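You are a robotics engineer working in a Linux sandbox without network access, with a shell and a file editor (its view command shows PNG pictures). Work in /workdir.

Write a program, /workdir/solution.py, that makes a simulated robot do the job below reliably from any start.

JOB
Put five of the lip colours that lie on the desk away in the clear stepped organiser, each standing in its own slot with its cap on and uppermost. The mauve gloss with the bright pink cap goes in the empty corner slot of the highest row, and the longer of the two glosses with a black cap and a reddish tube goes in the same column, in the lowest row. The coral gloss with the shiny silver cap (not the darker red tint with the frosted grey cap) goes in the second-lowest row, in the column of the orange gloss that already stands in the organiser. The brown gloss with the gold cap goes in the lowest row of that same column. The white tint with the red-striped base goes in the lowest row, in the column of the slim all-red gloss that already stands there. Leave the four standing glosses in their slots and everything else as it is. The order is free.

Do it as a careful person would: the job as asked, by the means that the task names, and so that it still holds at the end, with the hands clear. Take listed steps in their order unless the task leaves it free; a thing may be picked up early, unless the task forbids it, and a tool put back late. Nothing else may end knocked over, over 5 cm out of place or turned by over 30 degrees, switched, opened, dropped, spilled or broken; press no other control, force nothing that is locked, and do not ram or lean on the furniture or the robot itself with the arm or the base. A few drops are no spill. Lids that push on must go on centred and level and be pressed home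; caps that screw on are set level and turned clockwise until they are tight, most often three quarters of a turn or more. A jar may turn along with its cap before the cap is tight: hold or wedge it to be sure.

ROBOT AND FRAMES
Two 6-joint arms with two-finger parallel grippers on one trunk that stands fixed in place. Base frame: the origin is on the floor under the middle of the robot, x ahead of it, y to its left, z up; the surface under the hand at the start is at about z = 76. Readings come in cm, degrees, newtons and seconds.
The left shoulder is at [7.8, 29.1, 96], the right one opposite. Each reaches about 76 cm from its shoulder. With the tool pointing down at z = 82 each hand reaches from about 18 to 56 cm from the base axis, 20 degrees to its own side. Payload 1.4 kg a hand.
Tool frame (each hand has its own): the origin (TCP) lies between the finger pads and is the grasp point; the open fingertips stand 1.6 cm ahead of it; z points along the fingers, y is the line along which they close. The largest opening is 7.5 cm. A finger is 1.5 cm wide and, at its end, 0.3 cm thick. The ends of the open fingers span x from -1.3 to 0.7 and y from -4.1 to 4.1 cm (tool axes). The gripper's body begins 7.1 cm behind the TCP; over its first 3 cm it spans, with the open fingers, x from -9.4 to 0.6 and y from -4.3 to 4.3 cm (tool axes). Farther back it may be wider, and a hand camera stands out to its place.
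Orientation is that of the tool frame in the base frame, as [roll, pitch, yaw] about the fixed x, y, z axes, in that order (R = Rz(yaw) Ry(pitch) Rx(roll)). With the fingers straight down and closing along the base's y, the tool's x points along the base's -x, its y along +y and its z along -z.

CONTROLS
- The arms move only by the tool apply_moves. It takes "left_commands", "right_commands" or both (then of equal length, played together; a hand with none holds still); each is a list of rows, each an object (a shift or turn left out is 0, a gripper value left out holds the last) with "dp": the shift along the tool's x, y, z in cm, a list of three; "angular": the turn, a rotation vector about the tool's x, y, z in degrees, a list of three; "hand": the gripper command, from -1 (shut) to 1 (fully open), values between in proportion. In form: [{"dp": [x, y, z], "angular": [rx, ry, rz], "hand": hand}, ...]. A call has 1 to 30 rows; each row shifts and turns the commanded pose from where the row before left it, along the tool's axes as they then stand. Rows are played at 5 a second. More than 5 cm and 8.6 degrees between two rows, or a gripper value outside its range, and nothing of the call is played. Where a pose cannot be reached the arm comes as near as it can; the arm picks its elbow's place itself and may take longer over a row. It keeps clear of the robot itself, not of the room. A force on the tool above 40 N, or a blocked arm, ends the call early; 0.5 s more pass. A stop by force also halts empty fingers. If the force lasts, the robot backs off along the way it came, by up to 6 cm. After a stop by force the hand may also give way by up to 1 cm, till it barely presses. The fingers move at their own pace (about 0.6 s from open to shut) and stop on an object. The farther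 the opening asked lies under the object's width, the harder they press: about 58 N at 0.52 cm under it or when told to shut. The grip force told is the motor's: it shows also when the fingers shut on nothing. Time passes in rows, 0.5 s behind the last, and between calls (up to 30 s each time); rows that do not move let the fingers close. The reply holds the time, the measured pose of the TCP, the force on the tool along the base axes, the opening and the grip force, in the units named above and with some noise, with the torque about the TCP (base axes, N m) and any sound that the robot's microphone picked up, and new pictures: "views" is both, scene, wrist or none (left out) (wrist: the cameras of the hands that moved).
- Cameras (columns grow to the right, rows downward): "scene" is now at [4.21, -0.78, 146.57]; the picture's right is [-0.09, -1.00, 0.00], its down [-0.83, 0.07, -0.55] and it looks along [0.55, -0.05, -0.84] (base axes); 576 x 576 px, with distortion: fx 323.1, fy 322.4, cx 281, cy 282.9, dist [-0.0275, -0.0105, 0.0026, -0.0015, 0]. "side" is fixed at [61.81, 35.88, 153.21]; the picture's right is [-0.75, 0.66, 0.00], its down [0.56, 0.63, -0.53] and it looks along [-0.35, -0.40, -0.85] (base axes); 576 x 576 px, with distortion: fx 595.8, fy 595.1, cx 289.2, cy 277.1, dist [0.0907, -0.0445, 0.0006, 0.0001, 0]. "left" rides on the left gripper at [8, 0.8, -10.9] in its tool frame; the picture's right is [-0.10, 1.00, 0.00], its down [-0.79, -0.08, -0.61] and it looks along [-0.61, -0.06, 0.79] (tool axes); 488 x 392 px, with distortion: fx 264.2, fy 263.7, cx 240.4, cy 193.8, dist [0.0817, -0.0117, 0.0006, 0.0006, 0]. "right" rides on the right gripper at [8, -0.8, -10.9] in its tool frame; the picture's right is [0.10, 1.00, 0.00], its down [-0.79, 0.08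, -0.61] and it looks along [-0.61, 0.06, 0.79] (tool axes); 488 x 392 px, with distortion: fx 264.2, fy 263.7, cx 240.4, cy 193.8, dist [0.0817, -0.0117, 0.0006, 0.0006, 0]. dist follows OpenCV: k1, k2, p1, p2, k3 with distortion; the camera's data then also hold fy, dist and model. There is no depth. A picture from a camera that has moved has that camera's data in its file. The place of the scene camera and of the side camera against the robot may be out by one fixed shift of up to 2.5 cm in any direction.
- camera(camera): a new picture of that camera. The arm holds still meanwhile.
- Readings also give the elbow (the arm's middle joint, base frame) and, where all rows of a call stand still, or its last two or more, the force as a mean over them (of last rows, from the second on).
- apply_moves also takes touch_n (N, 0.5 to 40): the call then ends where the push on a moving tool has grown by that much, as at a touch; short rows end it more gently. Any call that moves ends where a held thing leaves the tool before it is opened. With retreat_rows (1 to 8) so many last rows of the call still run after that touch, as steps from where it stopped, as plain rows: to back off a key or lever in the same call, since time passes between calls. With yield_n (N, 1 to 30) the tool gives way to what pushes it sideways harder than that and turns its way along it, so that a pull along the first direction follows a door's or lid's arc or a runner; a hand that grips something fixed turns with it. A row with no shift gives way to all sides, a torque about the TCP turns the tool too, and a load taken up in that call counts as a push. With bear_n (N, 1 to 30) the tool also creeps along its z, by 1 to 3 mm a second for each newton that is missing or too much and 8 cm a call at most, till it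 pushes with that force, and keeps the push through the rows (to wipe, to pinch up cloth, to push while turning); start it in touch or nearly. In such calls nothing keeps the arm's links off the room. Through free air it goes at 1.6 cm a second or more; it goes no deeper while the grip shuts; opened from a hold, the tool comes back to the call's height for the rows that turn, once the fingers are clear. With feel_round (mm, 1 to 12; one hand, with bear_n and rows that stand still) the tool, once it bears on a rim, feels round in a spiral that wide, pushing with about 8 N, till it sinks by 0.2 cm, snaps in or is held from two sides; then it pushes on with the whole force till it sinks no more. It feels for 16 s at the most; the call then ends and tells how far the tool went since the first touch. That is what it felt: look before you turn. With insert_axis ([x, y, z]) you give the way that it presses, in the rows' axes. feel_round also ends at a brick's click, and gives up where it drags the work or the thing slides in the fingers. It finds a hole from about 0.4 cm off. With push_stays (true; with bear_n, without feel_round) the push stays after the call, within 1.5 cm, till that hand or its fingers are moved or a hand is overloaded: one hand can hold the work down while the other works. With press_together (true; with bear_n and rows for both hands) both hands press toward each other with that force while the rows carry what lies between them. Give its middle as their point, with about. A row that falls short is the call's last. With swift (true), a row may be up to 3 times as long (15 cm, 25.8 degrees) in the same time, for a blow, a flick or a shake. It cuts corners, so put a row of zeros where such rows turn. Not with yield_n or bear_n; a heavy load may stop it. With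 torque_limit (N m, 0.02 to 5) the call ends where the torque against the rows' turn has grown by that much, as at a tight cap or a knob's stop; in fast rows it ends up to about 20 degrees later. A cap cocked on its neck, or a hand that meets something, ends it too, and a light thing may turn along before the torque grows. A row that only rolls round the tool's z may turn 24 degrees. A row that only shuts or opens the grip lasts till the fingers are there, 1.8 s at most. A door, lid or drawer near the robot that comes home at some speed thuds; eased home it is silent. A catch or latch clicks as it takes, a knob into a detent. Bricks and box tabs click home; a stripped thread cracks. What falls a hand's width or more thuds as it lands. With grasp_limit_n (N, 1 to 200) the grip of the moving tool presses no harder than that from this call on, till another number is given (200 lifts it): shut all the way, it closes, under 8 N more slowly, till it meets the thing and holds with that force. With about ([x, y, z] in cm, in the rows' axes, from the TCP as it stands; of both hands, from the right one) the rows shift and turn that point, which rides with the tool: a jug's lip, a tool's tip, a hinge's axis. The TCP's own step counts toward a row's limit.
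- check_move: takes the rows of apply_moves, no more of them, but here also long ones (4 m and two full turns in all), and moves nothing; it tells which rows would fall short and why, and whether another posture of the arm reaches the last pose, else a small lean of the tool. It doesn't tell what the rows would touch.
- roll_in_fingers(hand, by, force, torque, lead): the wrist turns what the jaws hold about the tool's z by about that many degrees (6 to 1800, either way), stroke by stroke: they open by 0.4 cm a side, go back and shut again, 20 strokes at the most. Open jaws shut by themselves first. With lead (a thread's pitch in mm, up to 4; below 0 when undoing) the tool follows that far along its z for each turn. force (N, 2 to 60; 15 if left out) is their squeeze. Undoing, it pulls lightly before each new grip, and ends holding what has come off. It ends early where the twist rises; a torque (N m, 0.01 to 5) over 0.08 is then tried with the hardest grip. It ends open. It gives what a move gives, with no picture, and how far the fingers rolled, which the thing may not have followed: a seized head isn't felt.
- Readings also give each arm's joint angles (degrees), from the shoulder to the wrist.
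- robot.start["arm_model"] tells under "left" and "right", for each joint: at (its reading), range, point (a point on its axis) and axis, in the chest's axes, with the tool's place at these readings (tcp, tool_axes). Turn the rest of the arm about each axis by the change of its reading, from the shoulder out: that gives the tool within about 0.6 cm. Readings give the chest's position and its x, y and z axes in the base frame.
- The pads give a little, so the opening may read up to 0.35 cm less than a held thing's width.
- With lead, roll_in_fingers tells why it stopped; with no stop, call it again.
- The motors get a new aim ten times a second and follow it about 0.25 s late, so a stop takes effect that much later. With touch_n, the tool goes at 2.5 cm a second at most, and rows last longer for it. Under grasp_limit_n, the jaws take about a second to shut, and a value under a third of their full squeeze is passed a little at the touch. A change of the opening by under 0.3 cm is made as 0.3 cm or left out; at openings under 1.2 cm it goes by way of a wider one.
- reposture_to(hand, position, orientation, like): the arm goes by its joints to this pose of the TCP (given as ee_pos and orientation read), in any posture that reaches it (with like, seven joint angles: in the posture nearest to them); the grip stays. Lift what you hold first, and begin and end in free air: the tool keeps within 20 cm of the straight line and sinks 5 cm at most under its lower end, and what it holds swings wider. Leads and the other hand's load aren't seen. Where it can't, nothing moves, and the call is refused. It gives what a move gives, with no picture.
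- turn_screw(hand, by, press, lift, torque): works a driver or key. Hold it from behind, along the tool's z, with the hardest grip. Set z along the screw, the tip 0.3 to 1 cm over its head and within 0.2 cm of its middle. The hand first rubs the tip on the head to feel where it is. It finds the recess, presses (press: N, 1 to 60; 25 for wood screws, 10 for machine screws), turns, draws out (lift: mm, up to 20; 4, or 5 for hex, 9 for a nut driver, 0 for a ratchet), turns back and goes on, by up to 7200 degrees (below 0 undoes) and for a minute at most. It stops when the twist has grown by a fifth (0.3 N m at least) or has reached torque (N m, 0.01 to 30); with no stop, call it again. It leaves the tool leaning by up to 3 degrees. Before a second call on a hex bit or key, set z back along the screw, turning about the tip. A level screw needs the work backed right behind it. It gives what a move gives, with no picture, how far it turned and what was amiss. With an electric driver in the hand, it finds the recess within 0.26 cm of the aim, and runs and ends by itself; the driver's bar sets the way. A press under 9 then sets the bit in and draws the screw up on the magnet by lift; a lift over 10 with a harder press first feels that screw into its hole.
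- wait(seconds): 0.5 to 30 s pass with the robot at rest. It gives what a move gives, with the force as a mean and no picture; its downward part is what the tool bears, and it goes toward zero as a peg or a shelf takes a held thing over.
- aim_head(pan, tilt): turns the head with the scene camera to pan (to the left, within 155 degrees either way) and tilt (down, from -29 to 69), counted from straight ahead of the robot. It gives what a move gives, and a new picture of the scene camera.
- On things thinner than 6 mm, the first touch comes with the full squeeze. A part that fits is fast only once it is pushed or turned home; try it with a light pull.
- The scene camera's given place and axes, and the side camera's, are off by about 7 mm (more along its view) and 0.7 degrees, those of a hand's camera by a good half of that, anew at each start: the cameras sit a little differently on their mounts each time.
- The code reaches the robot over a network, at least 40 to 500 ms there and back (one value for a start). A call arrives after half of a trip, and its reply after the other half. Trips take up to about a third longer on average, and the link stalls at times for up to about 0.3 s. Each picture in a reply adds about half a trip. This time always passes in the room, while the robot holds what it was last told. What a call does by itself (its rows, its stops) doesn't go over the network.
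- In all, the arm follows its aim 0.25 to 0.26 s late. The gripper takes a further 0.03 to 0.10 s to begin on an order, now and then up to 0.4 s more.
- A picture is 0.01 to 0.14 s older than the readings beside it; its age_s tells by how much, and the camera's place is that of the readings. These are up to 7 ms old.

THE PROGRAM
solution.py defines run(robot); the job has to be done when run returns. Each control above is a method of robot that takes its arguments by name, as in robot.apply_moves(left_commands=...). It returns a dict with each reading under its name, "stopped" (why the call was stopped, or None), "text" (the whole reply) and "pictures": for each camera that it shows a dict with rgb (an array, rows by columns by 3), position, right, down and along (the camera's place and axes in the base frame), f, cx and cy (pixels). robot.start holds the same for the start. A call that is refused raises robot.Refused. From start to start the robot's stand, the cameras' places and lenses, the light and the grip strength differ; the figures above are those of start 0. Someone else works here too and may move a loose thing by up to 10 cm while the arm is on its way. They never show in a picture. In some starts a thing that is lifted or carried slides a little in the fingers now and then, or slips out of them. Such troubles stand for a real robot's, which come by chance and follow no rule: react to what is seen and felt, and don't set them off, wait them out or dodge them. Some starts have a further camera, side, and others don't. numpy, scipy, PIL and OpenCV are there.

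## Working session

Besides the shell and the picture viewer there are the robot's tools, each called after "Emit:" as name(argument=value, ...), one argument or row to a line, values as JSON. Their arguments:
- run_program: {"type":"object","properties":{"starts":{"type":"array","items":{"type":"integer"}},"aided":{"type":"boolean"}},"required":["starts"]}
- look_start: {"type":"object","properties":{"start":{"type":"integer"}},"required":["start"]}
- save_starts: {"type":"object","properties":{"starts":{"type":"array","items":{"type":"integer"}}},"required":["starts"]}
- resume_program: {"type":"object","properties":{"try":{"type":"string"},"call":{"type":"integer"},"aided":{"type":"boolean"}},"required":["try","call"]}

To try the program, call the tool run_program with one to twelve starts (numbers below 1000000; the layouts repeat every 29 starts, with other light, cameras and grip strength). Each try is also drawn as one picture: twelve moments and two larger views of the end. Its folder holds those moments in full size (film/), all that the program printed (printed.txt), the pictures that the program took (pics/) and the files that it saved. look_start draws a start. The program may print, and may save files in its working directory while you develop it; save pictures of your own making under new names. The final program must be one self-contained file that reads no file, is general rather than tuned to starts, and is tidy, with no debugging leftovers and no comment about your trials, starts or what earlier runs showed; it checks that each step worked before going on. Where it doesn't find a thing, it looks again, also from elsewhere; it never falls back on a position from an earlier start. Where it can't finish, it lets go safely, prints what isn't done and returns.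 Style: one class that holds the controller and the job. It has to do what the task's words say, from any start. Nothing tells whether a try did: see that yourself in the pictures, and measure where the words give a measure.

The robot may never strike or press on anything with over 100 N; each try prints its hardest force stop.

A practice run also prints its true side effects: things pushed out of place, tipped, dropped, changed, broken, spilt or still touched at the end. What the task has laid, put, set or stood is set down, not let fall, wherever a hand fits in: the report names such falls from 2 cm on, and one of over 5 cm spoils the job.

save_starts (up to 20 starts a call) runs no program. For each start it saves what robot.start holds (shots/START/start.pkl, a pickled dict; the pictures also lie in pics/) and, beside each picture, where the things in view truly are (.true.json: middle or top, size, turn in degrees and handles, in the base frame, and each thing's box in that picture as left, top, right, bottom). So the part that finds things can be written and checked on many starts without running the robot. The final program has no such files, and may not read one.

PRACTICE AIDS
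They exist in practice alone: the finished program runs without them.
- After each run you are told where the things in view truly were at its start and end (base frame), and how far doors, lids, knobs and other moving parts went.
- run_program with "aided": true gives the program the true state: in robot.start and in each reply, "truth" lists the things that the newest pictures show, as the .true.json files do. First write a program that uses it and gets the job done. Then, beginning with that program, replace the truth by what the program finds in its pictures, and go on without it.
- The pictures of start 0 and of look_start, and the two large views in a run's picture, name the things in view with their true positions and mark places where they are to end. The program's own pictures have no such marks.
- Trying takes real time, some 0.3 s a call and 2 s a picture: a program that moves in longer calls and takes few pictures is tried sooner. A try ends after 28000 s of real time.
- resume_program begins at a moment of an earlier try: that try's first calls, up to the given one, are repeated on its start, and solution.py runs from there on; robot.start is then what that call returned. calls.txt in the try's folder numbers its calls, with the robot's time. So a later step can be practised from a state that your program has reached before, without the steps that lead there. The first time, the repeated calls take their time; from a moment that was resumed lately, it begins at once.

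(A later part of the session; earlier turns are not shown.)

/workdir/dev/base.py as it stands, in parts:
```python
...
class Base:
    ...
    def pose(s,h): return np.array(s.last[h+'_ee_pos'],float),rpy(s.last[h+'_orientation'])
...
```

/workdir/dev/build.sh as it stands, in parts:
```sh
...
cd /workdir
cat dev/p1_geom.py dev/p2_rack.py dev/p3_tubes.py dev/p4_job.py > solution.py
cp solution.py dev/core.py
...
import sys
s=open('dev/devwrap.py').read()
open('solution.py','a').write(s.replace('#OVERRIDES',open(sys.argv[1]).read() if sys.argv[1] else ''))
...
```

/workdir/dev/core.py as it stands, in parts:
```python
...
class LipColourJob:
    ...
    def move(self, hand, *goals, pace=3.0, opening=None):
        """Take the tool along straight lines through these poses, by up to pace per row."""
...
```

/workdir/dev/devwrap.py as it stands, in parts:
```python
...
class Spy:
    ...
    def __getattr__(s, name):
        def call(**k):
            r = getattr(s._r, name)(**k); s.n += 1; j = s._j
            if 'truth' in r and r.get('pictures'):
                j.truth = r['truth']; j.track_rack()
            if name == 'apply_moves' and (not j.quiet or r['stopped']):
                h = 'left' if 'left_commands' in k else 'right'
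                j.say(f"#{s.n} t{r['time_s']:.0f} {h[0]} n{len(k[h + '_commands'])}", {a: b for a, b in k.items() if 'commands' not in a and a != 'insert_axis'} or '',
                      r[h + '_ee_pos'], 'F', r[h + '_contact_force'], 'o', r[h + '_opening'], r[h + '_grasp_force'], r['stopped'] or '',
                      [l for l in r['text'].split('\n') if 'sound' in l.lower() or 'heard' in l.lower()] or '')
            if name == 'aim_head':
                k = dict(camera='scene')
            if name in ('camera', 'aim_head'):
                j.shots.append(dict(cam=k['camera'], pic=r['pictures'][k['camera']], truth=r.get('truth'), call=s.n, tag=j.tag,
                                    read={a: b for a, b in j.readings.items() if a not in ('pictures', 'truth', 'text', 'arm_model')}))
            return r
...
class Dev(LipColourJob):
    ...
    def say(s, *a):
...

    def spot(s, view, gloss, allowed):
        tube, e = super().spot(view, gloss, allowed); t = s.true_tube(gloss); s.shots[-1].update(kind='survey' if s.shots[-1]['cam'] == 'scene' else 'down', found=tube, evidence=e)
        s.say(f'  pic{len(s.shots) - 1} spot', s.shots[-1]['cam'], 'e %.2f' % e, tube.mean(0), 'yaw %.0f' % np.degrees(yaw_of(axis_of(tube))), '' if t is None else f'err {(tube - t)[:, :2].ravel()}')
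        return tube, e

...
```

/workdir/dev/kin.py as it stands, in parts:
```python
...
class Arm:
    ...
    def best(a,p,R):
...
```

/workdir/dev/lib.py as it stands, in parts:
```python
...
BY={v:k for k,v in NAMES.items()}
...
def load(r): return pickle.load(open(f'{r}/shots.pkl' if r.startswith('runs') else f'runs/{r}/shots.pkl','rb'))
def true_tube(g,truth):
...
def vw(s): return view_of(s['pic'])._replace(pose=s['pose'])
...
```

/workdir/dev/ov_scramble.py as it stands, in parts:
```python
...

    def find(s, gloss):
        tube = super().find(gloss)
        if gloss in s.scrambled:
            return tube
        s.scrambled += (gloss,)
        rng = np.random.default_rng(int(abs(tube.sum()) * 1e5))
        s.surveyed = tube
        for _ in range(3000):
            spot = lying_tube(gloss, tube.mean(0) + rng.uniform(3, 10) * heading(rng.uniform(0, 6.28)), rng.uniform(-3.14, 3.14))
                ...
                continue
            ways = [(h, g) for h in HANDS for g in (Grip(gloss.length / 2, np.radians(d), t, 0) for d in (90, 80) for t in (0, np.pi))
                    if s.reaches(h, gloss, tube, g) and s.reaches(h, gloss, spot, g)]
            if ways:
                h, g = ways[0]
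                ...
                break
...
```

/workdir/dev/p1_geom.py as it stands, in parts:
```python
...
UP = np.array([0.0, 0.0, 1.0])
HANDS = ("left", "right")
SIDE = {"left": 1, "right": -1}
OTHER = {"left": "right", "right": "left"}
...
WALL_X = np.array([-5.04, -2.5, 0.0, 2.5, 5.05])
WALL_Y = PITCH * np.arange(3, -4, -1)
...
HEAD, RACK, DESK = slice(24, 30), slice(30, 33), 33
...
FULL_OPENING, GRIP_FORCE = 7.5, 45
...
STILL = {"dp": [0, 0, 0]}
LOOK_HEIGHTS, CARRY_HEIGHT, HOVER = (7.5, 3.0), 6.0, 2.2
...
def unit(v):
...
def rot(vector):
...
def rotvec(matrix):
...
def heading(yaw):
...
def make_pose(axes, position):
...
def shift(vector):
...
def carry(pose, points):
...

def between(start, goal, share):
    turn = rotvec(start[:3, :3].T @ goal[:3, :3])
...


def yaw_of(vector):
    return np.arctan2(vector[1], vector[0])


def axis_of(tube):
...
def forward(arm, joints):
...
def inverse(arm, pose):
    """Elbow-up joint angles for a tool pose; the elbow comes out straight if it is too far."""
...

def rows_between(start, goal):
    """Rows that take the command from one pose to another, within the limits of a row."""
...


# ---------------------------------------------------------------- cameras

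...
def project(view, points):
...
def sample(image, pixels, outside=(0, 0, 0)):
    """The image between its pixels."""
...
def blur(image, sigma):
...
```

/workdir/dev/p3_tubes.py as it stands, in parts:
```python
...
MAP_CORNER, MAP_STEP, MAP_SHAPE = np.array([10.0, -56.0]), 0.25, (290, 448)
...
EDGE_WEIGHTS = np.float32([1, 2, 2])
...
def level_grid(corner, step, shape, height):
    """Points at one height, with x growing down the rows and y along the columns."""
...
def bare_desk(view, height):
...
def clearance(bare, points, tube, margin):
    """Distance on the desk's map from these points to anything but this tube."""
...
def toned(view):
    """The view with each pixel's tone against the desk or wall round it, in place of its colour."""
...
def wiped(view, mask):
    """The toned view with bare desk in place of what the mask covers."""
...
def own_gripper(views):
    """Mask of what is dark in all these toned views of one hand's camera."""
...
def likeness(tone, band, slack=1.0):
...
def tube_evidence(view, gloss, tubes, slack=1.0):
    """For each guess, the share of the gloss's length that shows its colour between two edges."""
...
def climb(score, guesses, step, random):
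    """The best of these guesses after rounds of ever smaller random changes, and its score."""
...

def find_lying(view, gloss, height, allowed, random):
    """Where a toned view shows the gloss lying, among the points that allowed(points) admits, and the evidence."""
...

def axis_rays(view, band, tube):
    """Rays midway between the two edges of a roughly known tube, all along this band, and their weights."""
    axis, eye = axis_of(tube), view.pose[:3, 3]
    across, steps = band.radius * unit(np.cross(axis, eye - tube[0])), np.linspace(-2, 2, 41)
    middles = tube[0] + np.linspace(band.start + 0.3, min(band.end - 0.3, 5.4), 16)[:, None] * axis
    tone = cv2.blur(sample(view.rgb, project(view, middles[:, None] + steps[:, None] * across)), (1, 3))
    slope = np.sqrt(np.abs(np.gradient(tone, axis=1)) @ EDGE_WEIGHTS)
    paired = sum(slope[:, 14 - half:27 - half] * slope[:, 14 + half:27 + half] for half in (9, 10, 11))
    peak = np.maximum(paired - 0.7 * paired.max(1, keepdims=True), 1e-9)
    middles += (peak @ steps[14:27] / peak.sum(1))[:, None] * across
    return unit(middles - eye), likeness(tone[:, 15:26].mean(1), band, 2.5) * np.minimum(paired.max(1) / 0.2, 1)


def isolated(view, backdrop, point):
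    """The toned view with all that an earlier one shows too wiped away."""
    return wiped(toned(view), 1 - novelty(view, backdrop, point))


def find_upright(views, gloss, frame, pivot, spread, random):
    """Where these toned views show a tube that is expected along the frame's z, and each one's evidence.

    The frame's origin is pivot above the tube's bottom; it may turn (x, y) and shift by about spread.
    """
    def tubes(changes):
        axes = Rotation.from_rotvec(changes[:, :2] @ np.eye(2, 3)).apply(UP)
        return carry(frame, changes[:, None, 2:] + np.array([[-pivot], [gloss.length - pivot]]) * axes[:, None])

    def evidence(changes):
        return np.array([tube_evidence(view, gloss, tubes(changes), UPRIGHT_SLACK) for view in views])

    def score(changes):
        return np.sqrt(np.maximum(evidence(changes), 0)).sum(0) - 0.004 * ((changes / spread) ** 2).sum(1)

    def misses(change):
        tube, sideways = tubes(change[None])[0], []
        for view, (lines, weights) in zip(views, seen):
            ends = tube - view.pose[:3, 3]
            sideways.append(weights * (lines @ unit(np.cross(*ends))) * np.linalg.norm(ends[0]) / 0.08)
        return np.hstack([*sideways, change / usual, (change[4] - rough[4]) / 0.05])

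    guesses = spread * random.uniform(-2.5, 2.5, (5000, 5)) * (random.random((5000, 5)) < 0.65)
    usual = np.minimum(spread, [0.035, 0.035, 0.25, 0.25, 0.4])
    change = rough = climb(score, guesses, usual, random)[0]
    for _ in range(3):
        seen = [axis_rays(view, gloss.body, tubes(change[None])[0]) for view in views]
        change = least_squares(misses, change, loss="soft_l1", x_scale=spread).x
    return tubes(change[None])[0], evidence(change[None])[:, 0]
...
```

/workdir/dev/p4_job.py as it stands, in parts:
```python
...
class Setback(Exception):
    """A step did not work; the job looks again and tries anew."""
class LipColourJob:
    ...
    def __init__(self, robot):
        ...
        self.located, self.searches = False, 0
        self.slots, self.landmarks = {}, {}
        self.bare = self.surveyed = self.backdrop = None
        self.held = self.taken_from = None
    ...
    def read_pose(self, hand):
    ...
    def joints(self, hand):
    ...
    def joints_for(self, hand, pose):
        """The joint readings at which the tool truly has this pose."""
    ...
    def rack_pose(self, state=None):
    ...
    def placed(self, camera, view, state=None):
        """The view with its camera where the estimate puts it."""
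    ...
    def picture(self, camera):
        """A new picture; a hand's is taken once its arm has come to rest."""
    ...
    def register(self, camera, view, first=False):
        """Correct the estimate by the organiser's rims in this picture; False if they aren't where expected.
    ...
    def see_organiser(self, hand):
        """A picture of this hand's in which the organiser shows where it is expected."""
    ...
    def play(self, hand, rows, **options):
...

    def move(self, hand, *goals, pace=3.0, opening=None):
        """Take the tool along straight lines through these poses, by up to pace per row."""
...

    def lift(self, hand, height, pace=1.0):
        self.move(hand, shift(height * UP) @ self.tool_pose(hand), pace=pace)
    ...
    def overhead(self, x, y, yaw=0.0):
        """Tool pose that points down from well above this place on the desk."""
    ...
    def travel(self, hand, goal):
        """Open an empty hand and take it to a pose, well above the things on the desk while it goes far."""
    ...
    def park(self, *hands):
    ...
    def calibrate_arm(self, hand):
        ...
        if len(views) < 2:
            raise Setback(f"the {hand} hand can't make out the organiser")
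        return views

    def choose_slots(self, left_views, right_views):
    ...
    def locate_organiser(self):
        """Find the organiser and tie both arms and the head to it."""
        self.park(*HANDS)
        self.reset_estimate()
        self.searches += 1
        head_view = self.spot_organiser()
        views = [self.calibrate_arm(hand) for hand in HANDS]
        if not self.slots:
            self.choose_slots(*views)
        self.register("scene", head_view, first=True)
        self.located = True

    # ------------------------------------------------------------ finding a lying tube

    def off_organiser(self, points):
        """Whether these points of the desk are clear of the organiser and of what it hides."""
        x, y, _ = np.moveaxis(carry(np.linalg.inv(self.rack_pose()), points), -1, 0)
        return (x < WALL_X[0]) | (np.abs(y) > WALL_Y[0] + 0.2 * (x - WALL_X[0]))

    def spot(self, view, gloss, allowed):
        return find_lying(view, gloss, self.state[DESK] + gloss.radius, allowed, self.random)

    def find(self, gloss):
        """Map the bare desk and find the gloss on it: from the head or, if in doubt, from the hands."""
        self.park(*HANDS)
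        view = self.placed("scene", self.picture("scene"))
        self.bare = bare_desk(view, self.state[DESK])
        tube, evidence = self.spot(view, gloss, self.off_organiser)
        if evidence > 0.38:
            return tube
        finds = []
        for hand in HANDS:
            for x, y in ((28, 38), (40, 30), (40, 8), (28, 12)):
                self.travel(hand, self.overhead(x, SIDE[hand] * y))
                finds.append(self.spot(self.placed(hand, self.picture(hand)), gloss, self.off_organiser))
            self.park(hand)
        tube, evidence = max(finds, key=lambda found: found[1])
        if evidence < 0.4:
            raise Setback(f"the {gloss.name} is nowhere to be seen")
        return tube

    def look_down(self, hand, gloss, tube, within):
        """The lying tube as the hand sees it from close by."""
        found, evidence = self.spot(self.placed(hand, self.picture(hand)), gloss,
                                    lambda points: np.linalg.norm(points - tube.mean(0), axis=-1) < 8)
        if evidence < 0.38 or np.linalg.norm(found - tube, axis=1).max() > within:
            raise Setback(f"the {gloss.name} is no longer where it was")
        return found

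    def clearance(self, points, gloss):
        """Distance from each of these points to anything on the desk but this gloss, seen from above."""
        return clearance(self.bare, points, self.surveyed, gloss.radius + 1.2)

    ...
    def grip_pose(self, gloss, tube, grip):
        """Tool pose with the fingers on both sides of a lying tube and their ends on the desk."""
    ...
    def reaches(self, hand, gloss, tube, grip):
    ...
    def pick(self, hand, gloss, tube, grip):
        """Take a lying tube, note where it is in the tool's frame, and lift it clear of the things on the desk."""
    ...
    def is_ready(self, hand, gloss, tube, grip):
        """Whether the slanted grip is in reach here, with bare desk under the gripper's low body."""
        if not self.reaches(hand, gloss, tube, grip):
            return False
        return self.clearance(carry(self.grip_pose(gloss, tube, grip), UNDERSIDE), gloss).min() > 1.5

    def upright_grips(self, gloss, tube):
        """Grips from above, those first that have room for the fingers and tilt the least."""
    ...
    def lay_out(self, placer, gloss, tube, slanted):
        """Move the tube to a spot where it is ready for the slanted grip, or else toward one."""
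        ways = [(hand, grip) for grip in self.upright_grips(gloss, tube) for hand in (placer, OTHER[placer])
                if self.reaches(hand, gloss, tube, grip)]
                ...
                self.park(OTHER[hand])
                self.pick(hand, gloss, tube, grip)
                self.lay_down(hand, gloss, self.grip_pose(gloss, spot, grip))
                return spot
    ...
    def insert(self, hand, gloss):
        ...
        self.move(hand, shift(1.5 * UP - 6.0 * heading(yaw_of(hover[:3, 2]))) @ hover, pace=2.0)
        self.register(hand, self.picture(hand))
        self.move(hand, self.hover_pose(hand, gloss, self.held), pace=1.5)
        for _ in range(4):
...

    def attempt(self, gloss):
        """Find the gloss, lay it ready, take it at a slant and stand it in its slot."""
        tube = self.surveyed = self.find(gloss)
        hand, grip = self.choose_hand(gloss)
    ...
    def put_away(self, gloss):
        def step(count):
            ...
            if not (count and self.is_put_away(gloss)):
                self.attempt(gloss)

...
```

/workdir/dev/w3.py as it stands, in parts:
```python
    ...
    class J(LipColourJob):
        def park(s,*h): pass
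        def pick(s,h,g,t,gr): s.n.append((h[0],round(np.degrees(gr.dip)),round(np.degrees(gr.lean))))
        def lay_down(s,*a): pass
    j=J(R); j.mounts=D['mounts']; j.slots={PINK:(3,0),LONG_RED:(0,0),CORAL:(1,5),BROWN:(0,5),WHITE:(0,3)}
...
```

View /workdir/viz/a.png

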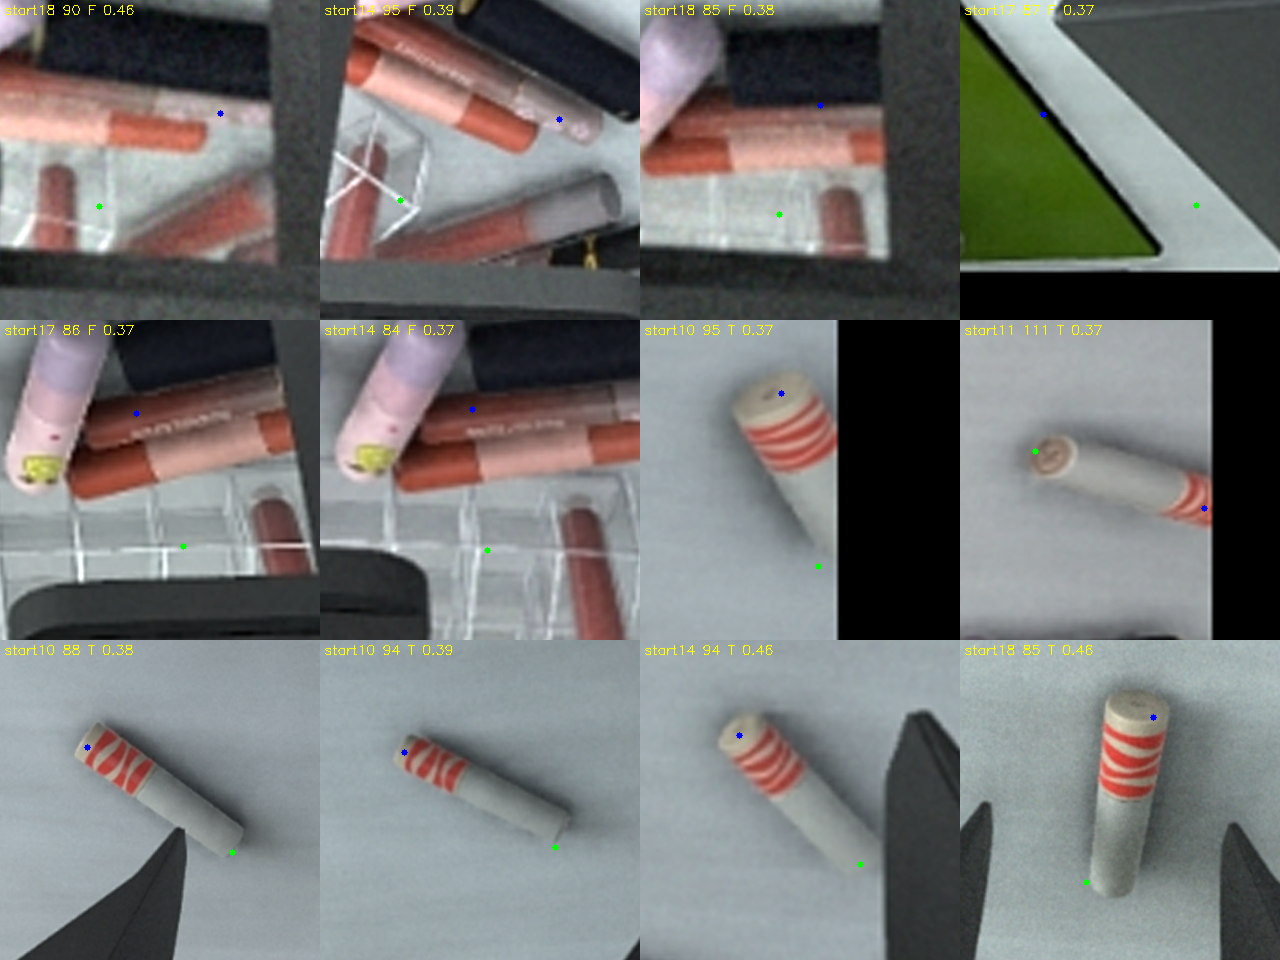

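```bash
cd /workdir && cat > dev/w9.py <<'E'
exec(open('dev/lib.py').read())
# unrolled strips of the white tint around the found pose
rng=np.random.default_rng(0); ims=[]
items=[]
for r in sorted(glob.glob('runs/013_*')+glob.glob('runs/014_*')):
    S=load(r)['shots']
    I=[i for i,s in enumerate(S) if s.get('kind')=='down' and BY[s['tag']] is WHITE]
    for i in I:
        s=S[i]; t=true_tube(WHITE,s['truth'])
        if t is None or np.linalg.norm(t-s['found'],axis=1).max()>3: continue
        items.append(dict(r=r[5:],i=i,s={k:s[k] for k in ('pic','pose','state','found','evidence','cam')},t=t,M=own_gripper([toned(vw(x)) for x in S[:10] if x['cam']==s['cam']][:4])))
pickle.dump(items,open('/tmp/white.pkl','wb'))
print(len(items))
for it in items: 
    d=(yaw_of(axis_of(it['s']['found']))-yaw_of(axis_of(it['t']))+np.pi)%(2*np.pi)-np.pi
    print(it['r'],it['i'],'%.2f'%it['s']['evidence'],'%.1f'%np.degrees(d),end=' | ')
E
python dev/w9.py
```

```text
74
013_start12 58 0.58 1.3 | 013_start12 59 0.54 0.9 | 013_start12 61 0.61 2.4 | 013_start12 62 0.57 2.2 | 013_start13 66 0.60 0.1 | 013_start13 67 0.55 3.1 | 013_start13 69 0.62 0.8 | 013_start13 70 0.53 0.1 | 013_start5 58 0.59 -0.5 | 013_start5 59 0.53 0.4 | 013_start5 61 0.59 0.7 | 013_start5 62 0.50 0.1 | 013_start6 88 0.60 -0.8 | 013_start6 89 0.51 -1.6 | 013_start6 91 0.59 0.2 | 013_start6 92 0.50 -1.6 | 013_start8 60 0.60 -0.1 | 013_start8 61 0.55 1.7 | 013_start8 63 0.61 0.2 | 013_start8 64 0.51 0.2 | 013_start9 69 0.59 1.8 | 013_start9 70 0.54 1.6 | 013_start9 72 0.63 2.2 | 013_start9 73 0.52 1.4 | 014_start10 86 0.59 -0.6 | 014_start10 87 0.52 -0.8 | 014_start10 88 0.43 -2.5 | 014_start10 94 0.39 -10.9 | 014_start10 95 0.44 -13.2 | 014_start10 98 0.50 -1.7 | 014_start10 99 0.55 -0.4 | 014_start10 100 0.50 2.7 |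 014_start10 102 0.60 0.1 | 014_start10 103 0.50 -7.3 | 014_start11 102 0.55 1.6 | 014_start11 103 0.52 -0.1 | 014_start11 104 0.48 4.5 | 014_start11 109 0.49 3.4 | 014_start11 111 0.36 -3.5 | 014_start11 112 0.53 -2.6 | 014_start11 113 0.55 -2.0 | 014_start11 115 0.57 -1.7 | 014_start11 116 0.52 -1.6 | 014_start11 121 0.56 1.0 | 014_start11 122 0.51 0.9 | 014_start14 82 0.58 2.8 | 014_start14 83 0.53 1.1 | 014_start14 89 0.47 -1.2 | 014_start14 91 0.55 -1.7 | 014_start14 92 0.63 2.1 | 014_start14 93 0.57 -1.5 | 014_start14 94 0.48 -1.2 | 014_start14 95 0.56 1.9 | 014_start14 96 0.50 3.4 | 014_start14 98 0.61 -0.6 | 014_start14 99 0.51 -1.2 | 014_start17 86 0.59 2.5 | 014_start17 87 0.54 -0.7 | 014_start17 88 0.51 -1.3 | 014_start17 91 0.57 -3.9 | 014_start17 92 0.55 -1.5 | 014_start17 94 0.59 -2.4 | 014_start17 95 0.58 -2.0 | 014_start18 84 0.59 0.5 | 014_start18 85 0.46 -11.1 | 014_start18 86 0.53 -0.8 | 014_start18 89 0.59 -1.3 | 014_start18 90 0.52 -0.1 | 014_start18 92 0.61 1.1 | 014_start18 93 0.51 -3.0 | 014_start23 88 0.58 2.7 | 014_start23 89 0.55 -1.9 | 014_start23 94 0.59 -0.9 | 014_start23 95 0.48 -0.3 | 
```

```bash
cd /workdir && cat > dev/w10.py <<'E'
exec(open('dev/lib.py').read())
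items=pickle.load(open('/tmp/white.pkl','rb')); rng=np.random.default_rng(0); ims=[]
for it in items:
    if (it['r'],it['i']) not in (('014_start18',85),('014_start10',103),('014_start10',94),('014_start10',88),('013_start5',59)): continue
    s=it['s']; v=wiped(toned(vw(s)),it['M']); y0=yaw_of(axis_of(it['t'])); h=s['state'][DESK]+0.9
    m=s['found'][0]+1.4*axis_of(s['found'])
    out=[];best={}
    for dy in range(-14,15,2):
        a=heading(y0+np.radians(dy)); P=np.array([m+np.array([x,y,0]) for x in np.arange(-.6,.61,.06) for y in np.arange(-.6,.61,.06)])
        T=P[:,None]+np.array([-1.4,6.2])[:,None]*a
        e=tube_evidence(v,WHITE,T); out.append(e.max()); best[dy]=T[e.argmax()]
    print(it['r'],it['i'],np.array(out))
    t=best[0]; a=axis_of(t); ac=unit(np.cross(a,v.pose[:3,3]-t[0]))
    G=t[0]+np.arange(-1,9,0.025)[:,None,None]*a+np.arange(-2,2,0.025)[None,:,None]*ac
    im=sample(v.rgb,project(v,G)); ims.append(np.hstack([np.clip((im[...,0]-0.4)*300,0,255),np.clip(128+(im[...,2])*1200,0,255)]).astype(np.uint8))
cv2.imwrite('viz/a.png',np.hstack(ims))
E
python dev/w10.py
```

```text
013_start5 59 [0.48 0.48 0.47 0.47 0.49 0.49 0.51 0.53 0.52 0.51 0.48 0.44 0.42 0.39 0.38]
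014_start10 88 [0.33 0.34 0.36 0.37 0.37 0.37 0.38 0.37 0.36 0.35 0.32 0.3  0.29 0.27 0.26]
014_start10 94 [0.38 0.38 0.39 0.38 0.37 0.37 0.37 0.36 0.35 0.33 0.3  0.28 0.26 0.25 0.24]
014_start10 103 [0.43 0.46 0.48 0.5  0.5  0.49 0.49 0.49 0.48 0.45 0.44 0.41 0.39 0.37 0.35]
014_start18 85 [0.45 0.45 0.45 0.42 0.43 0.44 0.43 0.44 0.44 0.42 0.4  0.4  0.39 0.38 0.36]
```

View /workdir/viz/a.png

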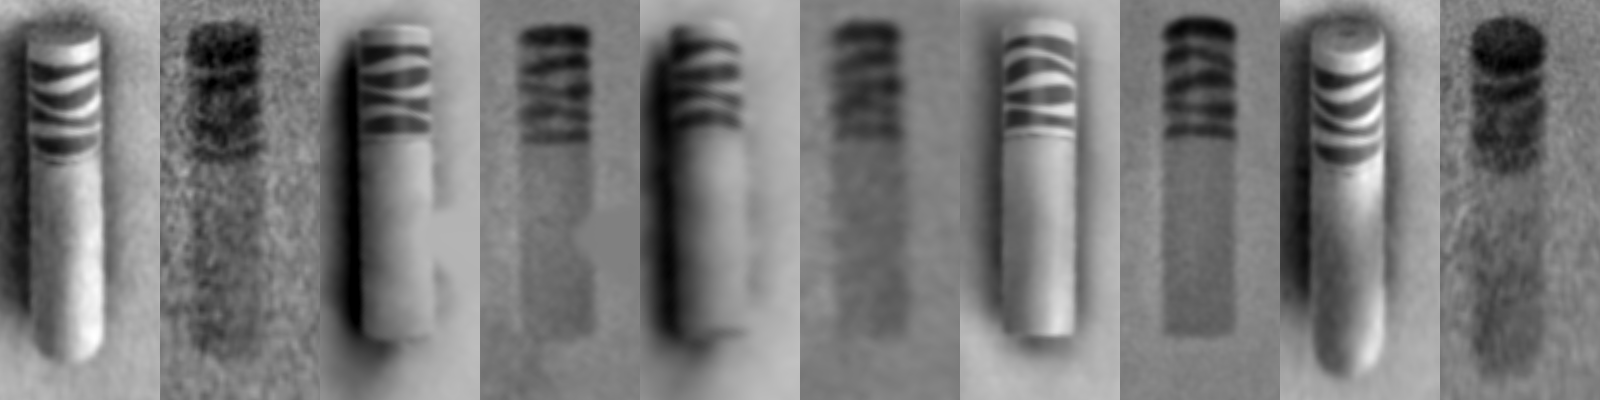

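```bash
cd /workdir && python - <<'E'
s=open('dev/p3_tubes.py').read()
old=s[s.index("def find_lying("):s.index("def isolated(")]
new='''def axis_rays(view, band, tube):
    """Rays midway between the two edges of a roughly known tube, all along this band, and their weights."""
    axis, eye = axis_of(tube), view.pose[:3, 3]
    across, steps = band.radius * unit(np.cross(axis, eye - tube[0])), np.linspace(-2, 2, 41)
    middles = tube[0] + np.linspace(band.start + 0.3, band.end - 0.3, 16)[:, None] * axis
    tone = cv2.blur(sample(view.rgb, project(view, middles[:, None] + steps[:, None] * across)), (1, 3))
    slope = np.sqrt(np.abs(np.gradient(tone, axis=1)) @ EDGE_WEIGHTS)
    paired = sum(slope[:, 14 - half:27 - half] * slope[:, 14 + half:27 + half] for half in (9, 10, 11))
    peak = np.maximum(paired - 0.7 * paired.max(1, keepdims=True), 1e-9)
    middles += (peak @ steps[14:27] / peak.sum(1))[:, None] * across
    return unit(middles - eye), likeness(tone[:, 15:26].mean(1), band, 2.5) * np.minimum(paired.max(1) / 0.2, 1)


def axis_misses(view, seen, tube):
    """By how many times their usual scatter these weighted rays pass beside the tube's axis."""
    (lines, weights), ends = seen, tube - view.pose[:3, 3]
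    return weights * (lines @ unit(np.cross(*ends))) * np.linalg.norm(ends[0]) / 0.08


def find_lying(view, gloss, height, allowed, random):
    """Where a toned view shows the gloss lying, among the points that allowed(points) admits, and the evidence."""
    def tubes(guesses):
        axis = np.c_[np.cos(guesses[:, 2]), np.sin(guesses[:, 2]), np.zeros(len(guesses))]
        ends = np.array([0, gloss.length]) - (gloss.body.start + gloss.body.end) / 2
        return np.c_[guesses[:, :2], np.full(len(guesses), height)][:, None] + ends[:, None] * axis[:, None]

    def score(guesses):
        return tube_evidence(view, gloss, tubes(guesses)) * allowed(tubes(guesses)).all(1)

    def misses(guess):
        sideways = [axis_misses(view, band, tubes(guess[None])[0]) for band in seen]
        return np.hstack([*sideways, (guess - rough) / [0.2, 0.2, 0.1]])

    grid = level_grid(MAP_CORNER, MAP_STEP, MAP_SHAPE, height)
    alike = blur(likeness(sample(view.rgb, project(view, grid)), gloss.body), 1.5)
    ridge = (alike - blur(alike, 5)) * (alike >= cv2.dilate(alike, None) - 0.02) * allowed(grid)
    places = grid.reshape(-1, 3)[np.argsort(-ridge.ravel())[:300:2], :2]
    guesses = np.array([[x, y, yaw] for x, y in places for yaw in np.radians(range(0, 360, 12))])
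    rough, evidence = climb(score, guesses, np.array([0.5, 0.5, 0.08]), random)
    best = rough
    for _ in range(4):
        seen = [axis_rays(view, band, tubes(best[None])[0]) for band in (gloss.body, gloss.cap)]
        best = least_squares(misses, best, loss="soft_l1").x
    return tubes(best[None])[0], evidence


'''
s=s.replace(old,new)
old=s[s.index("    def misses(change):\n        tube, sideways"):s.index("    guesses = spread * random.uniform")]
new='''    def misses(change):
        sideways = [axis_misses(view, band, tubes(change[None])[0]) for view, band in zip(views, seen)]
        return np.hstack([*sideways, change / usual, (change[4] - rough[4]) / 0.05])

'''
s=s.replace(old,new)
s=s.replace('''    change = rough = climb(score, guesses, usual, random)[0]
    for _ in range(3):
        seen = [axis_rays(view, gloss.body, tubes(change[None])[0]) for view in views]''','''    change = rough = climb(score, guesses, usual, random)[0]
    below_fingers = gloss.body._replace(end=min(gloss.body.end, 5.7))
    for _ in range(3):
        seen = [axis_rays(view, below_fingers, tubes(change[None])[0]) for view in views]''')
open('dev/p3_tubes.py','w').write(s)
E
cat > dev/w11.py <<'E'
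exec(open('dev/lib.py').read())
import collections,os
if not os.path.exists('/tmp/lying.pkl'):
    items=[]
    for r in sorted(glob.glob('runs/013_*')+glob.glob('runs/014_*')):
        S=load(r)['shots']; M={h:own_gripper([toned(vw(x)) for x in S[:10] if x['cam']==h][:4]) for h in HANDS}; last={}
        for i,s in enumerate(S):
            for g in GLOSSES:
                t=true_tube(g,s['truth'])
                if t is not None: last[g]=t
            if s.get('kind') in('down','survey'):
                t=last[BY[s['tag']]]
                items.append(dict(r=r[5:],i=i,s={k:s[k] for k in ('pic','pose','state','found','evidence','cam','tag','kind','rack')},t=t,M=M.get(s['cam'])))
    pickle.dump(items,open('/tmp/lying.pkl','wb'))
items=pickle.load(open('/tmp/lying.pkl','rb')); rng=np.random.default_rng(0)
R=collections.defaultdict(list); F=collections.defaultdict(list)
def dyaw(a,b): return np.degrees((yaw_of(axis_of(a))-yaw_of(axis_of(b))+np.pi)%(2*np.pi)-np.pi)
for it in items[int(sys.argv[1])::2]:
    s=it['s']; g=BY[s['tag']]; t=it['t']; v=toned(vw(s)); v=v if it['M'] is None else wiped(v,it['M']); I=np.linalg.inv(s['rack'])
    def off(p):
        x,y,_=np.moveaxis(carry(I,p),-1,0); return (x<WALL_X[0])|(np.abs(y)>WALL_Y[0]+0.2*(x-WALL_X[0]))
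    h=s['state'][DESK]+g.radius
    if np.linalg.norm(t-s['found'],axis=1).max()<3.5:
        f,e=find_lying(v,g,h,lambda p:np.linalg.norm(p-t.mean(0),axis=-1)<11,rng)
        R[s['kind'],g.name[:5]].append((e,dyaw(f,t),dyaw(s['found'],t),it['r'],it['i']))
    f,e=find_lying(v,g,h,lambda p:off(p)&(np.linalg.norm(p-t.mean(0),axis=-1)>7),rng)
    F[s['kind'],g.name[:5]].append((round(float(e),2),it['r'],it['i']))
pickle.dump((dict(R),dict(F)),open(f'/tmp/w11_{sys.argv[1]}.pkl','wb'))
E
cat > dev/w11s.py <<'E'
import pickle,numpy as np
A,B=[pickle.load(open(f'/tmp/w11_{k}.pkl','rb')) for k in (0,1)]
for k in sorted(A[0]):
    r=A[0][k]+B[0].get(k,[]); f=A[1][k]+B[1].get(k,[]); a=np.array([x[:3] for x in r])
    print(k,len(r),'e',np.sort(a[:,0])[:3].round(2),'yaw new rms %.1f max %.1f old rms %.1f max %.1f'%(a[:,1].std(),abs(a[:,1]).max(),a[:,2].std(),abs(a[:,2]).max()),r[abs(a[:,1]).argmax()][3:],'false',sorted(f)[::-1][:3])
E
export OMP_NUM_THREADS=1 OPENBLAS_NUM_THREADS=1; python -c "
import sys; sys.argv=['x','999999']; exec(open('dev/w11.py').read())"; time (python dev/w11.py 0 & python dev/w11.py 1; wait); python dev/w11s.py
```

```text
('down', 'brown') 73 e [0.52 0.53 0.55] yaw new rms 1.0 max 3.6 old rms 1.5 max 3.8 ('014_start14', 67) false [(0.28, '013_start5', 46), (0.27, '014_start11', 63), (0.26, '014_start11', 65)]
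('down', 'coral') 72 e [0.51 0.56 0.57] yaw new rms 0.9 max 2.2 old rms 1.5 max 4.0 ('013_start13', 45) false [(0.3, '013_start5', 34), (0.29, '014_start18', 46), (0.29, '014_start17', 48)]
('down', 'long ') 57 e [0.47 0.48 0.52] yaw new rms 1.0 max 2.4 old rms 1.3 max 3.4 ('014_start23', 35) false [(0.39, '014_start17', 34), (0.37, '014_start23', 34), (0.33, '014_start10', 29)]
('down', 'mauve') 65 e [0.57 0.57 0.59] yaw new rms 0.9 max 1.9 old rms 0.9 max 2.2 ('014_start23', 19) false [(0.23, '014_start17', 15), (0.21, '013_start9', 11), (0.2, '013_start8', 10)]
('down', 'white') 75 e [0.24 0.37 0.37] yaw new rms 2.0 max 15.3 old rms 6.2 max 48.1 ('014_start10', 95) false [(0.46, '014_start18', 90), (0.44, '013_start13', 67), (0.39, '014_start14', 95)]
('survey', 'brown') 24 e [0.47 0.48 0.48] yaw new rms 1.0 max 2.2 old rms 0.8 max 2.3 ('014_start14', 69) false [(0.28, '013_start12', 45), (0.26, '013_start8', 47), (0.24, '014_start18', 64)]
('survey', 'coral') 21 e [0.38 0.39 0.41] yaw new rms 1.0 max 2.5 old rms 1.3 max 3.2 ('013_start13', 43) false [(0.32, '013_start9', 46), (0.32, '013_start9', 39), (0.32, '013_start9', 35)]
('survey', 'long ') 18 e [0.38 0.42 0.44] yaw new rms 0.9 max 2.3 old rms 1.0 max 2.8 ('014_start10', 33) false [(0.31, '014_start23', 28), (0.31, '014_start17', 33), (0.31, '014_start17', 28)]
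('survey', 'mauve') 20 e [0.44 0.47 0.5 ] yaw new rms 1.0 max 2.9 old rms 1.0 max 3.2 ('014_start10', 14) false [(0.21, '014_start17', 9), (0.21, '014_start14', 14), (0.21, '014_start14', 9)]
('survey', 'white') 19 e [0.33 0.33 0.36] yaw new rms 1.9 max 4.9 old rms 2.1 max 6.4 ('014_start14', 86) false [(0.28, '013_start9', 68), (0.26, '014_start10', 90), (0.26, '014_start10', 85)]
real	2m54.198s
user	5m24.879s
sys	0m18.598s
```

```bash
cd /workdir
grep -c "lay\|SCRAMBLE" runs/013_start5/log.txt; python - <<'E'
import pickle,numpy as np
st=pickle.load(open('/workdir/shots/0/start.pkl','rb'))
print(st['arm_model']['left']['range'])
E
sed -n 1,6p runs/016_start11/printed.txt 2>/dev/null | cut -c1-400; sed -n 1,4p runs/015_start11/log.txt | cut -c1-600; grep "fall short" runs/015_start11/log.txt | head -3 | cut -c1-400
```

```text
0
[[-148.0, 173.0], [-88.0, 118.0], [0.0, 0.0], [2.0, 175.0], [-88.0, 88.0], [2.0, 178.0], [-118.0, 118.0]]
[35.76, -23.85, 84.35] [23.5, 48.9, 0.0, 80.8, 79.8, 105.7, -23.7] [52.75, -1.88, 91.06] time_s: 597.9
left_ee_pos: [52.75, -1.88, 91.06]
left_orientation: [-178.7, 39.7, 135.0]
left_contact_force: [-5.2, 2.5, -0.4]
left_mean force: [-4.83, 3.05, -0.51]
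left_wrist_torque: [0.0, 0.04, 0.03]
#1 t3 l n13  [21.64, 39.71, 98.14] F [-2.6, -2.3, -1.7] o 7.5 0.0  
#2 t6 r n10  [21.88, -39.95, 98.07] F [-1.8, 1.2, -0.4] o 7.5 0.2  
{'stopped': None, 'text': "right hand would fall short: row 7, 8 (row 7: the arm would meet the robot's body; short by 0.7 cm and 14.0 degrees; no clear posture reaches the last pose from here)", 'right hand would fall short': "row 7, 8 (row 7: the arm would meet the robot's body; short by 0.7 cm and 14.0 degrees; no clear posture reaches the last pose from here)"}
22 -36 -150 [-81.  21. 163.  11.  58.  65.] right hand would fall short: row 7, 8 (row 7: the arm would meet the robot's body; short by 0.7 cm and 14.0 degrees; no clear posture reaches the last pose from here)
{'stopped': None, 'text': "right hand would fall short: row 7, 8 (row 7: the arm would meet the robot's body; short by 0.7 cm and 14.0 degrees; no clear posture reaches the last pose from here)", 'right hand would fall short': "row 7, 8 (row 7: the arm would meet the robot's body; short by 0.7 cm and 14.0 degrees; no clear posture reaches the last pose from here)"}
22 -36 -150 [-81.  21. 163.  11.  58.  65.] right hand would fall short: row 7, 8 (row 7: the arm would meet the robot's body; short by 0.7 cm and 14.0 degrees; no clear posture reaches the last pose from here)
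{'stopped': None, 'text': "right hand would fall short: row 8 (row 8: the arm would meet the robot's body; short by 9.6 cm and 0.0 degrees; no clear posture reaches the last pose from here)", 'right hand would fall short': "row 8 (row 8: the arm would meet the robot's body; short by 9.6 cm and 0.0 degrees; no clear posture reaches the last pose from here)"}
```

```bash
cd /workdir && python - <<'E'
def rep(s, old, new):
    assert s.count(old) == 1, (s.count(old), old)
    return s.replace(old, new)
s=open('dev/p1_geom.py').read()
old=s[s.index("def rows_between("):s.index("# ---------------------------------------------------------------- cameras")]
new='''def path_between(arm, start, end, pace):
    """Tool poses, about pace apart, on the straight line between its places at two sets of joint angles.

    The tool turns as if each joint went evenly, and so never by way of a joint's limit.
    """
    first, last = forward(arm, start)[:3, 3], forward(arm, end)[:3, 3]
    count = int(max(np.linalg.norm(last - first), np.degrees(np.abs(end - start).max()) / 2.5) / pace) + 1
    poses = [make_pose(forward(arm, start + share * (end - start))[:3, :3], first + share * (last - first))
             for share in np.arange(1, count + 1) / count]
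    return [forward(arm, np.clip(inverse(arm, pose), *(arm.limits + [0.03, -0.03]).T)) for pose in poses]


def rows_along(poses):
    steps = [np.linalg.inv(before) @ after for before, after in zip(poses, poses[1:])]
    return [{"dp": step[:3, 3].tolist(), "angular": np.degrees(rotvec(step)).tolist()} for step in steps]


def rows_between(start, goal):
    """Rows that take the command from one pose to another, within the limits of a row."""
    turn, way = rotvec(start[:3, :3].T @ goal[:3, :3]), (goal - start)[:3, 3]
    count = int(max(np.linalg.norm(way) / 4.8, np.linalg.norm(turn) / 0.145)) + 1
    return rows_along([make_pose(start[:3, :3] @ rot(share * turn), start[:3, 3] + share * way)
                       for share in np.linspace(0, 1, count + 1)])


'''
s=rep(s,old,new)
s=rep(s,s[s.index("def between("):s.index("def yaw_of(")],"")
open('dev/p1_geom.py','w').write(s)

s=open('dev/p4_job.py').read()
old=s[s.index("    def move(self"):s.index("    def lift(self")]
new='''    def route(self, hand, goals, pace):
        """The readings by which the tool goes along straight lines through these poses."""
        stops = [self.joints(hand)] + [self.joints_for(hand, goal) for goal in goals]
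        return sum((path_between(self.arms[hand], *leg, pace) for leg in zip(stops, stops[1:])), [self.read_pose(hand)])

    def move(self, hand, *goals, pace=3.0, opening=None):
        """Take the tool through these poses, by up to pace per row."""
        aims = self.route(hand, goals, pace)
        rows = [row for start, end in zip(aims, aims[1:]) for row in rows_between(start, end)]
        if opening is not None:
            rows[0]["hand"] = 2 * opening / FULL_OPENING - 1
        self.play(hand, rows + [STILL])
        if np.linalg.norm((self.read_pose(hand) - aims[-1])[:3, 3]) > 4:
            raise Setback(f"the {hand} arm fell short of its aim")

    def keeps_clear(self, hand, pose):
        """Whether the arm can come down to this pose without meeting the robot itself."""
        rows = rows_along(self.route(hand, [shift(LOOK_HEIGHTS[0] * UP) @ pose, pose], 8.0))
        return "fall short" not in self.robot.check_move(**{hand + "_commands": rows})["text"]

'''
s=rep(s,old,new)
s=rep(s,"        self.slots, self.landmarks = {}, {}\n","        self.slots, self.landmarks, self.masks = {}, {}, {}\n")
s=rep(s,'''            raise Setback(f"the {hand} hand can't make out the organiser")
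        return views''','''            raise Setback(f"the {hand} hand can't make out the organiser")
        self.masks[hand] = own_gripper(views + [toned(self.picture(hand))])
        return views''')
old=s[s.index("    def off_organiser("):s.index("    def clearance(self")]
new='''    def off_organiser(self, points):
        """Whether these points of the desk are clear of the organiser and of what it hides."""
        x, y, _ = np.moveaxis(carry(np.linalg.inv(self.rack_pose()), points), -1, 0)
        return (x < WALL_X[0] - 0.3) | (np.abs(y) > WALL_Y[0] + 0.3 + 0.2 * (x - WALL_X[0]))

    def spot(self, camera, view, gloss, allowed):
        view = toned(self.placed(camera, view))
        view = wiped(view, self.masks[camera]) if camera in HANDS else view
        return find_lying(view, gloss, self.state[DESK] + gloss.radius, allowed, self.random)

    def find(self, gloss, wary):
        """Map the bare desk and find the gloss on it: from the head or, if in doubt, from the hands."""
        self.park(*HANDS)
        view = self.picture("scene")
        self.bare = bare_desk(self.placed("scene", view), self.state[DESK])
        tube, evidence = self.spot("scene", view, gloss, self.off_organiser)
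        if evidence > (0.42 if wary else 0.3):
            return tube
        finds = []
        for hand in HANDS:
            for x, y in ((28, 38), (40, 30), (40, 8), (28, 12)):
                self.travel(hand, self.overhead(x, SIDE[hand] * y))
                finds.append(self.spot(hand, self.picture(hand), gloss, self.off_organiser))
            self.park(hand)
        tube, evidence = max(finds, key=lambda found: found[1])
        if evidence < 0.4:
            raise Setback(f"the {gloss.name} is nowhere to be seen")
        return tube

    def look_down(self, hand, gloss, tube, within):
        """The lying tube as the hand sees it from close by."""
        found, evidence = self.spot(hand, self.picture(hand), gloss,
                                    lambda points: np.linalg.norm(points - tube.mean(0), axis=-1) < 12)
        if evidence < 0.4 or np.linalg.norm(found - tube, axis=1).max() > within:
            raise Setback(f"the {gloss.name} is no longer where it was")
        return found

'''
s=rep(s,old,new)
s=rep(s,'''        """Whether the slanted grip is in reach here, with bare desk under the gripper's low body."""
        if not self.reaches(hand, gloss, tube, grip):
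            return False
''','''        """Whether the slanted grip is in reach here, far from the watching hand and low over bare desk."""
        wrist = tube[0] + 15 * axis_of(tube) - self.rack_pose()[:3, 3]
        if SIDE[hand] * wrist[1] < 20 or not self.reaches(hand, gloss, tube, grip):
            return False
''')
old=s[s.index("        ways = [(hand, grip) for grip in self.upright_grips"):s.index("                self.pick(hand, gloss, tube, grip)\n                self.lay_down")]
new='''        self.park(*HANDS)
        ways = [(hand, grip) for grip in self.upright_grips(gloss, tube) for hand in (placer, OTHER[placer])
                if self.reaches(hand, gloss, tube, grip)]
        ways = [(hand, grip) for hand, grip in ways[:8] if self.keeps_clear(hand, self.grip_pose(gloss, tube, grip))]
        ways.sort(key=lambda way: way[0] != placer)
        spots = self.spots(placer, gloss)
        ready = [spot for spot in spots[:60] if self.is_ready(placer, gloss, spot, slanted)]
        for (hand, grip), spot in itertools.chain(itertools.product(ways, ready),
                                                  ((way, spot) for spot in spots for way in ways)):
            if self.reaches(hand, gloss, spot, grip) and self.keeps_clear(hand, self.grip_pose(gloss, spot, grip)):
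'''
s=rep(s,old,new)
s=rep(s,'''        self.register(hand, self.picture(hand))
        self.move(hand, self.hover_pose''','''        if not self.register(hand, self.picture(hand)):
            self.see_organiser(OTHER[hand])
        self.move(hand, self.hover_pose''')
s=rep(s,"    def attempt(self, gloss):","    def attempt(self, gloss, wary):")
s=rep(s,"self.surveyed = self.find(gloss)","self.surveyed = self.find(gloss, wary)")
s=rep(s,"                self.attempt(gloss)","                self.attempt(gloss, wary=count % 3 == 2)")
open('dev/p4_job.py','w').write(s)

s=open('dev/p3_tubes.py').read()
s=rep(s,'''        return tube_evidence(view, gloss, tubes(guesses)) * allowed(tubes(guesses)).all(1)''','''        ends = tubes(guesses)
        return tube_evidence(view, gloss, ends) * allowed(np.linspace(ends[:, 0], ends[:, 1], 4)).all(0)''')
open('dev/p3_tubes.py','w').write(s)

s=open('dev/devwrap.py').read()
s=rep(s,'''    def spot(s, view, gloss, allowed):
        tube, e = super().spot(view, gloss, allowed)''','''    def keeps_clear(s, hand, pose):
        ok = super().keeps_clear(hand, pose)
        if not ok: s.say('  not clear', hand, pose[:3, 3], np.degrees(s.joints_for(hand, pose)).round(), s.last_text[:150])
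        return ok

    def move(s, hand, *goals, **k):
        aim = s.route(hand, goals, 3.0)[-1]; super().move(hand, *goals, **k)
        d = np.linalg.norm((s.read_pose(hand) - aim)[:3, 3])
        if d > 1.8: s.say('  short by %.1f' % d)

    def spot(s, camera, view, gloss, allowed):
        tube, e = super().spot(camera, view, gloss, allowed)''')
s=rep(s,"s.n += 1; j = s._j\n","s.n += 1; j = s._j; j.last_text = r.get('text')\n")
open('dev/devwrap.py','w').write(s)
s=open('dev/ov_scramble.py').read()
s=s.replace("def find(s, gloss):","def find(s, gloss, wary):").replace("super().find(gloss)","super().find(gloss, wary)")
s=s.replace("and s.reaches(h, gloss, spot, g)]","and s.reaches(h, gloss, spot, g)]\n            ways = [(h, g) for h, g in ways[:2] if s.keeps_clear(h, s.grip_pose(gloss, tube, g)) and s.keeps_clear(h, s.grip_pose(gloss, spot, g))]")
open('dev/ov_scramble.py','w').write(s)
s=open('dev/w3.py').read()
s=s.replace("        def park(s,*h): pass\n","        def park(s,*h): pass\n        def keeps_clear(s,*h): return True\n")
open('dev/w3.py','w').write(s)
E
sed -i 's/x<WALL_X\[0\])|(np.abs(y)>WALL_Y\[0\]+0.2/x<WALL_X[0]-0.3)|(np.abs(y)>WALL_Y[0]+0.3+0.2/' dev/w11.py
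export OMP_NUM_THREADS=1 OPENBLAS_NUM_THREADS=1
(python dev/w11.py 0 & python dev/w11.py 1; wait); python dev/w11s.py | grep -E "white|long"; python dev/w3.py | cut -c1-220
```

```text
('down', 'long ') 57 e [0.47 0.48 0.52] yaw new rms 1.0 max 2.4 old rms 1.3 max 3.4 ('014_start23', 35) false [(0.39, '014_start17', 34), (0.37, '014_start23', 34), (0.33, '014_start10', 29)]
('down', 'white') 75 e [0.24 0.37 0.37] yaw new rms 2.0 max 15.3 old rms 6.2 max 48.1 ('014_start10', 95) false [(0.46, '014_start18', 90), (0.4, '013_start13', 67), (0.39, '014_start14', 95)]
('survey', 'long ') 18 e [0.38 0.42 0.44] yaw new rms 0.9 max 2.3 old rms 1.0 max 2.8 ('014_start10', 33) false [(0.31, '014_start23', 28), (0.31, '014_start17', 33), (0.31, '014_start17', 28)]
('survey', 'white') 19 e [0.33 0.33 0.36] yaw new rms 1.9 max 4.9 old rms 2.1 max 6.4 ('014_start14', 86) false [(0.28, '013_start9', 68), (0.26, '014_start10', 85), (0.26, '013_start13', 65)]
013_start5 mauve l [1, 1, 1, 1, 1, 0, 1, 1, 1, 0, 1, 1, 0, 0, 1, 0] 0.3s []
013_start5 long  l [0, 1, 1, 1, 1, 1, 1, 1, 1, 1, 1, 1, 1, 1, 1, 1] 0.3s []
013_start5 coral r [1, 1, 1, 1, 1, 1, 1, 1, 1, 1, 1, 1, 1, 1, 1, 1] 0.3s []
013_start5 brown r [1, 1, 1, 1, 0, 1, 1, 1, 1, 1, 1, 1, 1, 0, 1, 1] 0.4s []
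013_start5 white r [1, 1, 1, 1, 1, 1, 1, 1, 1, 1, 1, 1, 1, 1, 1, 1] 0.4s []
013_start6 mauve l [1, 1, 1, 1, 1, 1, 1, 1, 1, 1, 1, 1, 1, 1, 1, 1] 0.4s []
013_start6 long  l [1, 1, 1, 1, 1, 1, 1, 1, 1, 1, 1, 1, 1, 1, 1, 1] 0.4s []
013_start6 coral r [1, 1, 1, 1, 1, 1, 1, 1, 1, 1, 1, 1, 1, 1, 1, 1] 0.4s []
013_start6 brown r [1, 0, 1, 0, 1, 1, 1, 1, 1, 1, 1, 1, 0, 1, 1, 1] 0.4s []
013_start6 white r [1, 1, 1, 1, 1, 1, 1, 1, 1, 1, 1, 1, 1, 1, 1, 1] 0.4s []
013_start12 mauve l [0, 1, 0, 1, 1, 1, 0, 1, 0, 1, 1, 1, 1, 1, 0, 1] 0.4s []
013_start12 long  l [1, 1, 0, 1, 1, 1, 1, 0, 1, 1, 1, 1, 1, 1, 1, 0] 0.4s []
013_start12 coral r [1, 1, 1, 1, 1, 1, 1, 1, 1, 1, 1, 1, 1, 1, 1, 1] 0.4s []
013_start12 brown r [1, 1, 1, 1, 0, 1, 0, 1, 1, 0, 1, 0, 0, 1, 1, 1] 0.4s []
013_start12 white l [1, 1, 1, 1, 1, 1, 1, 1, 1, 1, 1, 1, 1, 1, 1, 1] 0.4s []
013_start8 mauve l [1, 1, 1, 1, 1, 1, 1, 0, 1, 1, 1, 1, 1, 1, 1, 0] 0.4s []
013_start8 long  l [1, 1, 1, 1, 1, 1, 0, 1, 1, 1, 1, 1, 1, 1, 1, 1] 0.3s []
013_start8 coral r [1, 1, 1, 1, 1, 1, 1, 1, 1, 1, 1, 1, 1, 1, 1, 1] 0.4s []
013_start8 brown r [1, 1, 1, 1, 1, 1, 1, 1, 1, 1, 1, 0, 0, 1, 1, 1] 0.3s []
013_start8 white r [1, 1, 1, 1, 1, 1, 1, 1, 1, 1, 1, 1, 1, 1, 2, 1] 1.2s []
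```

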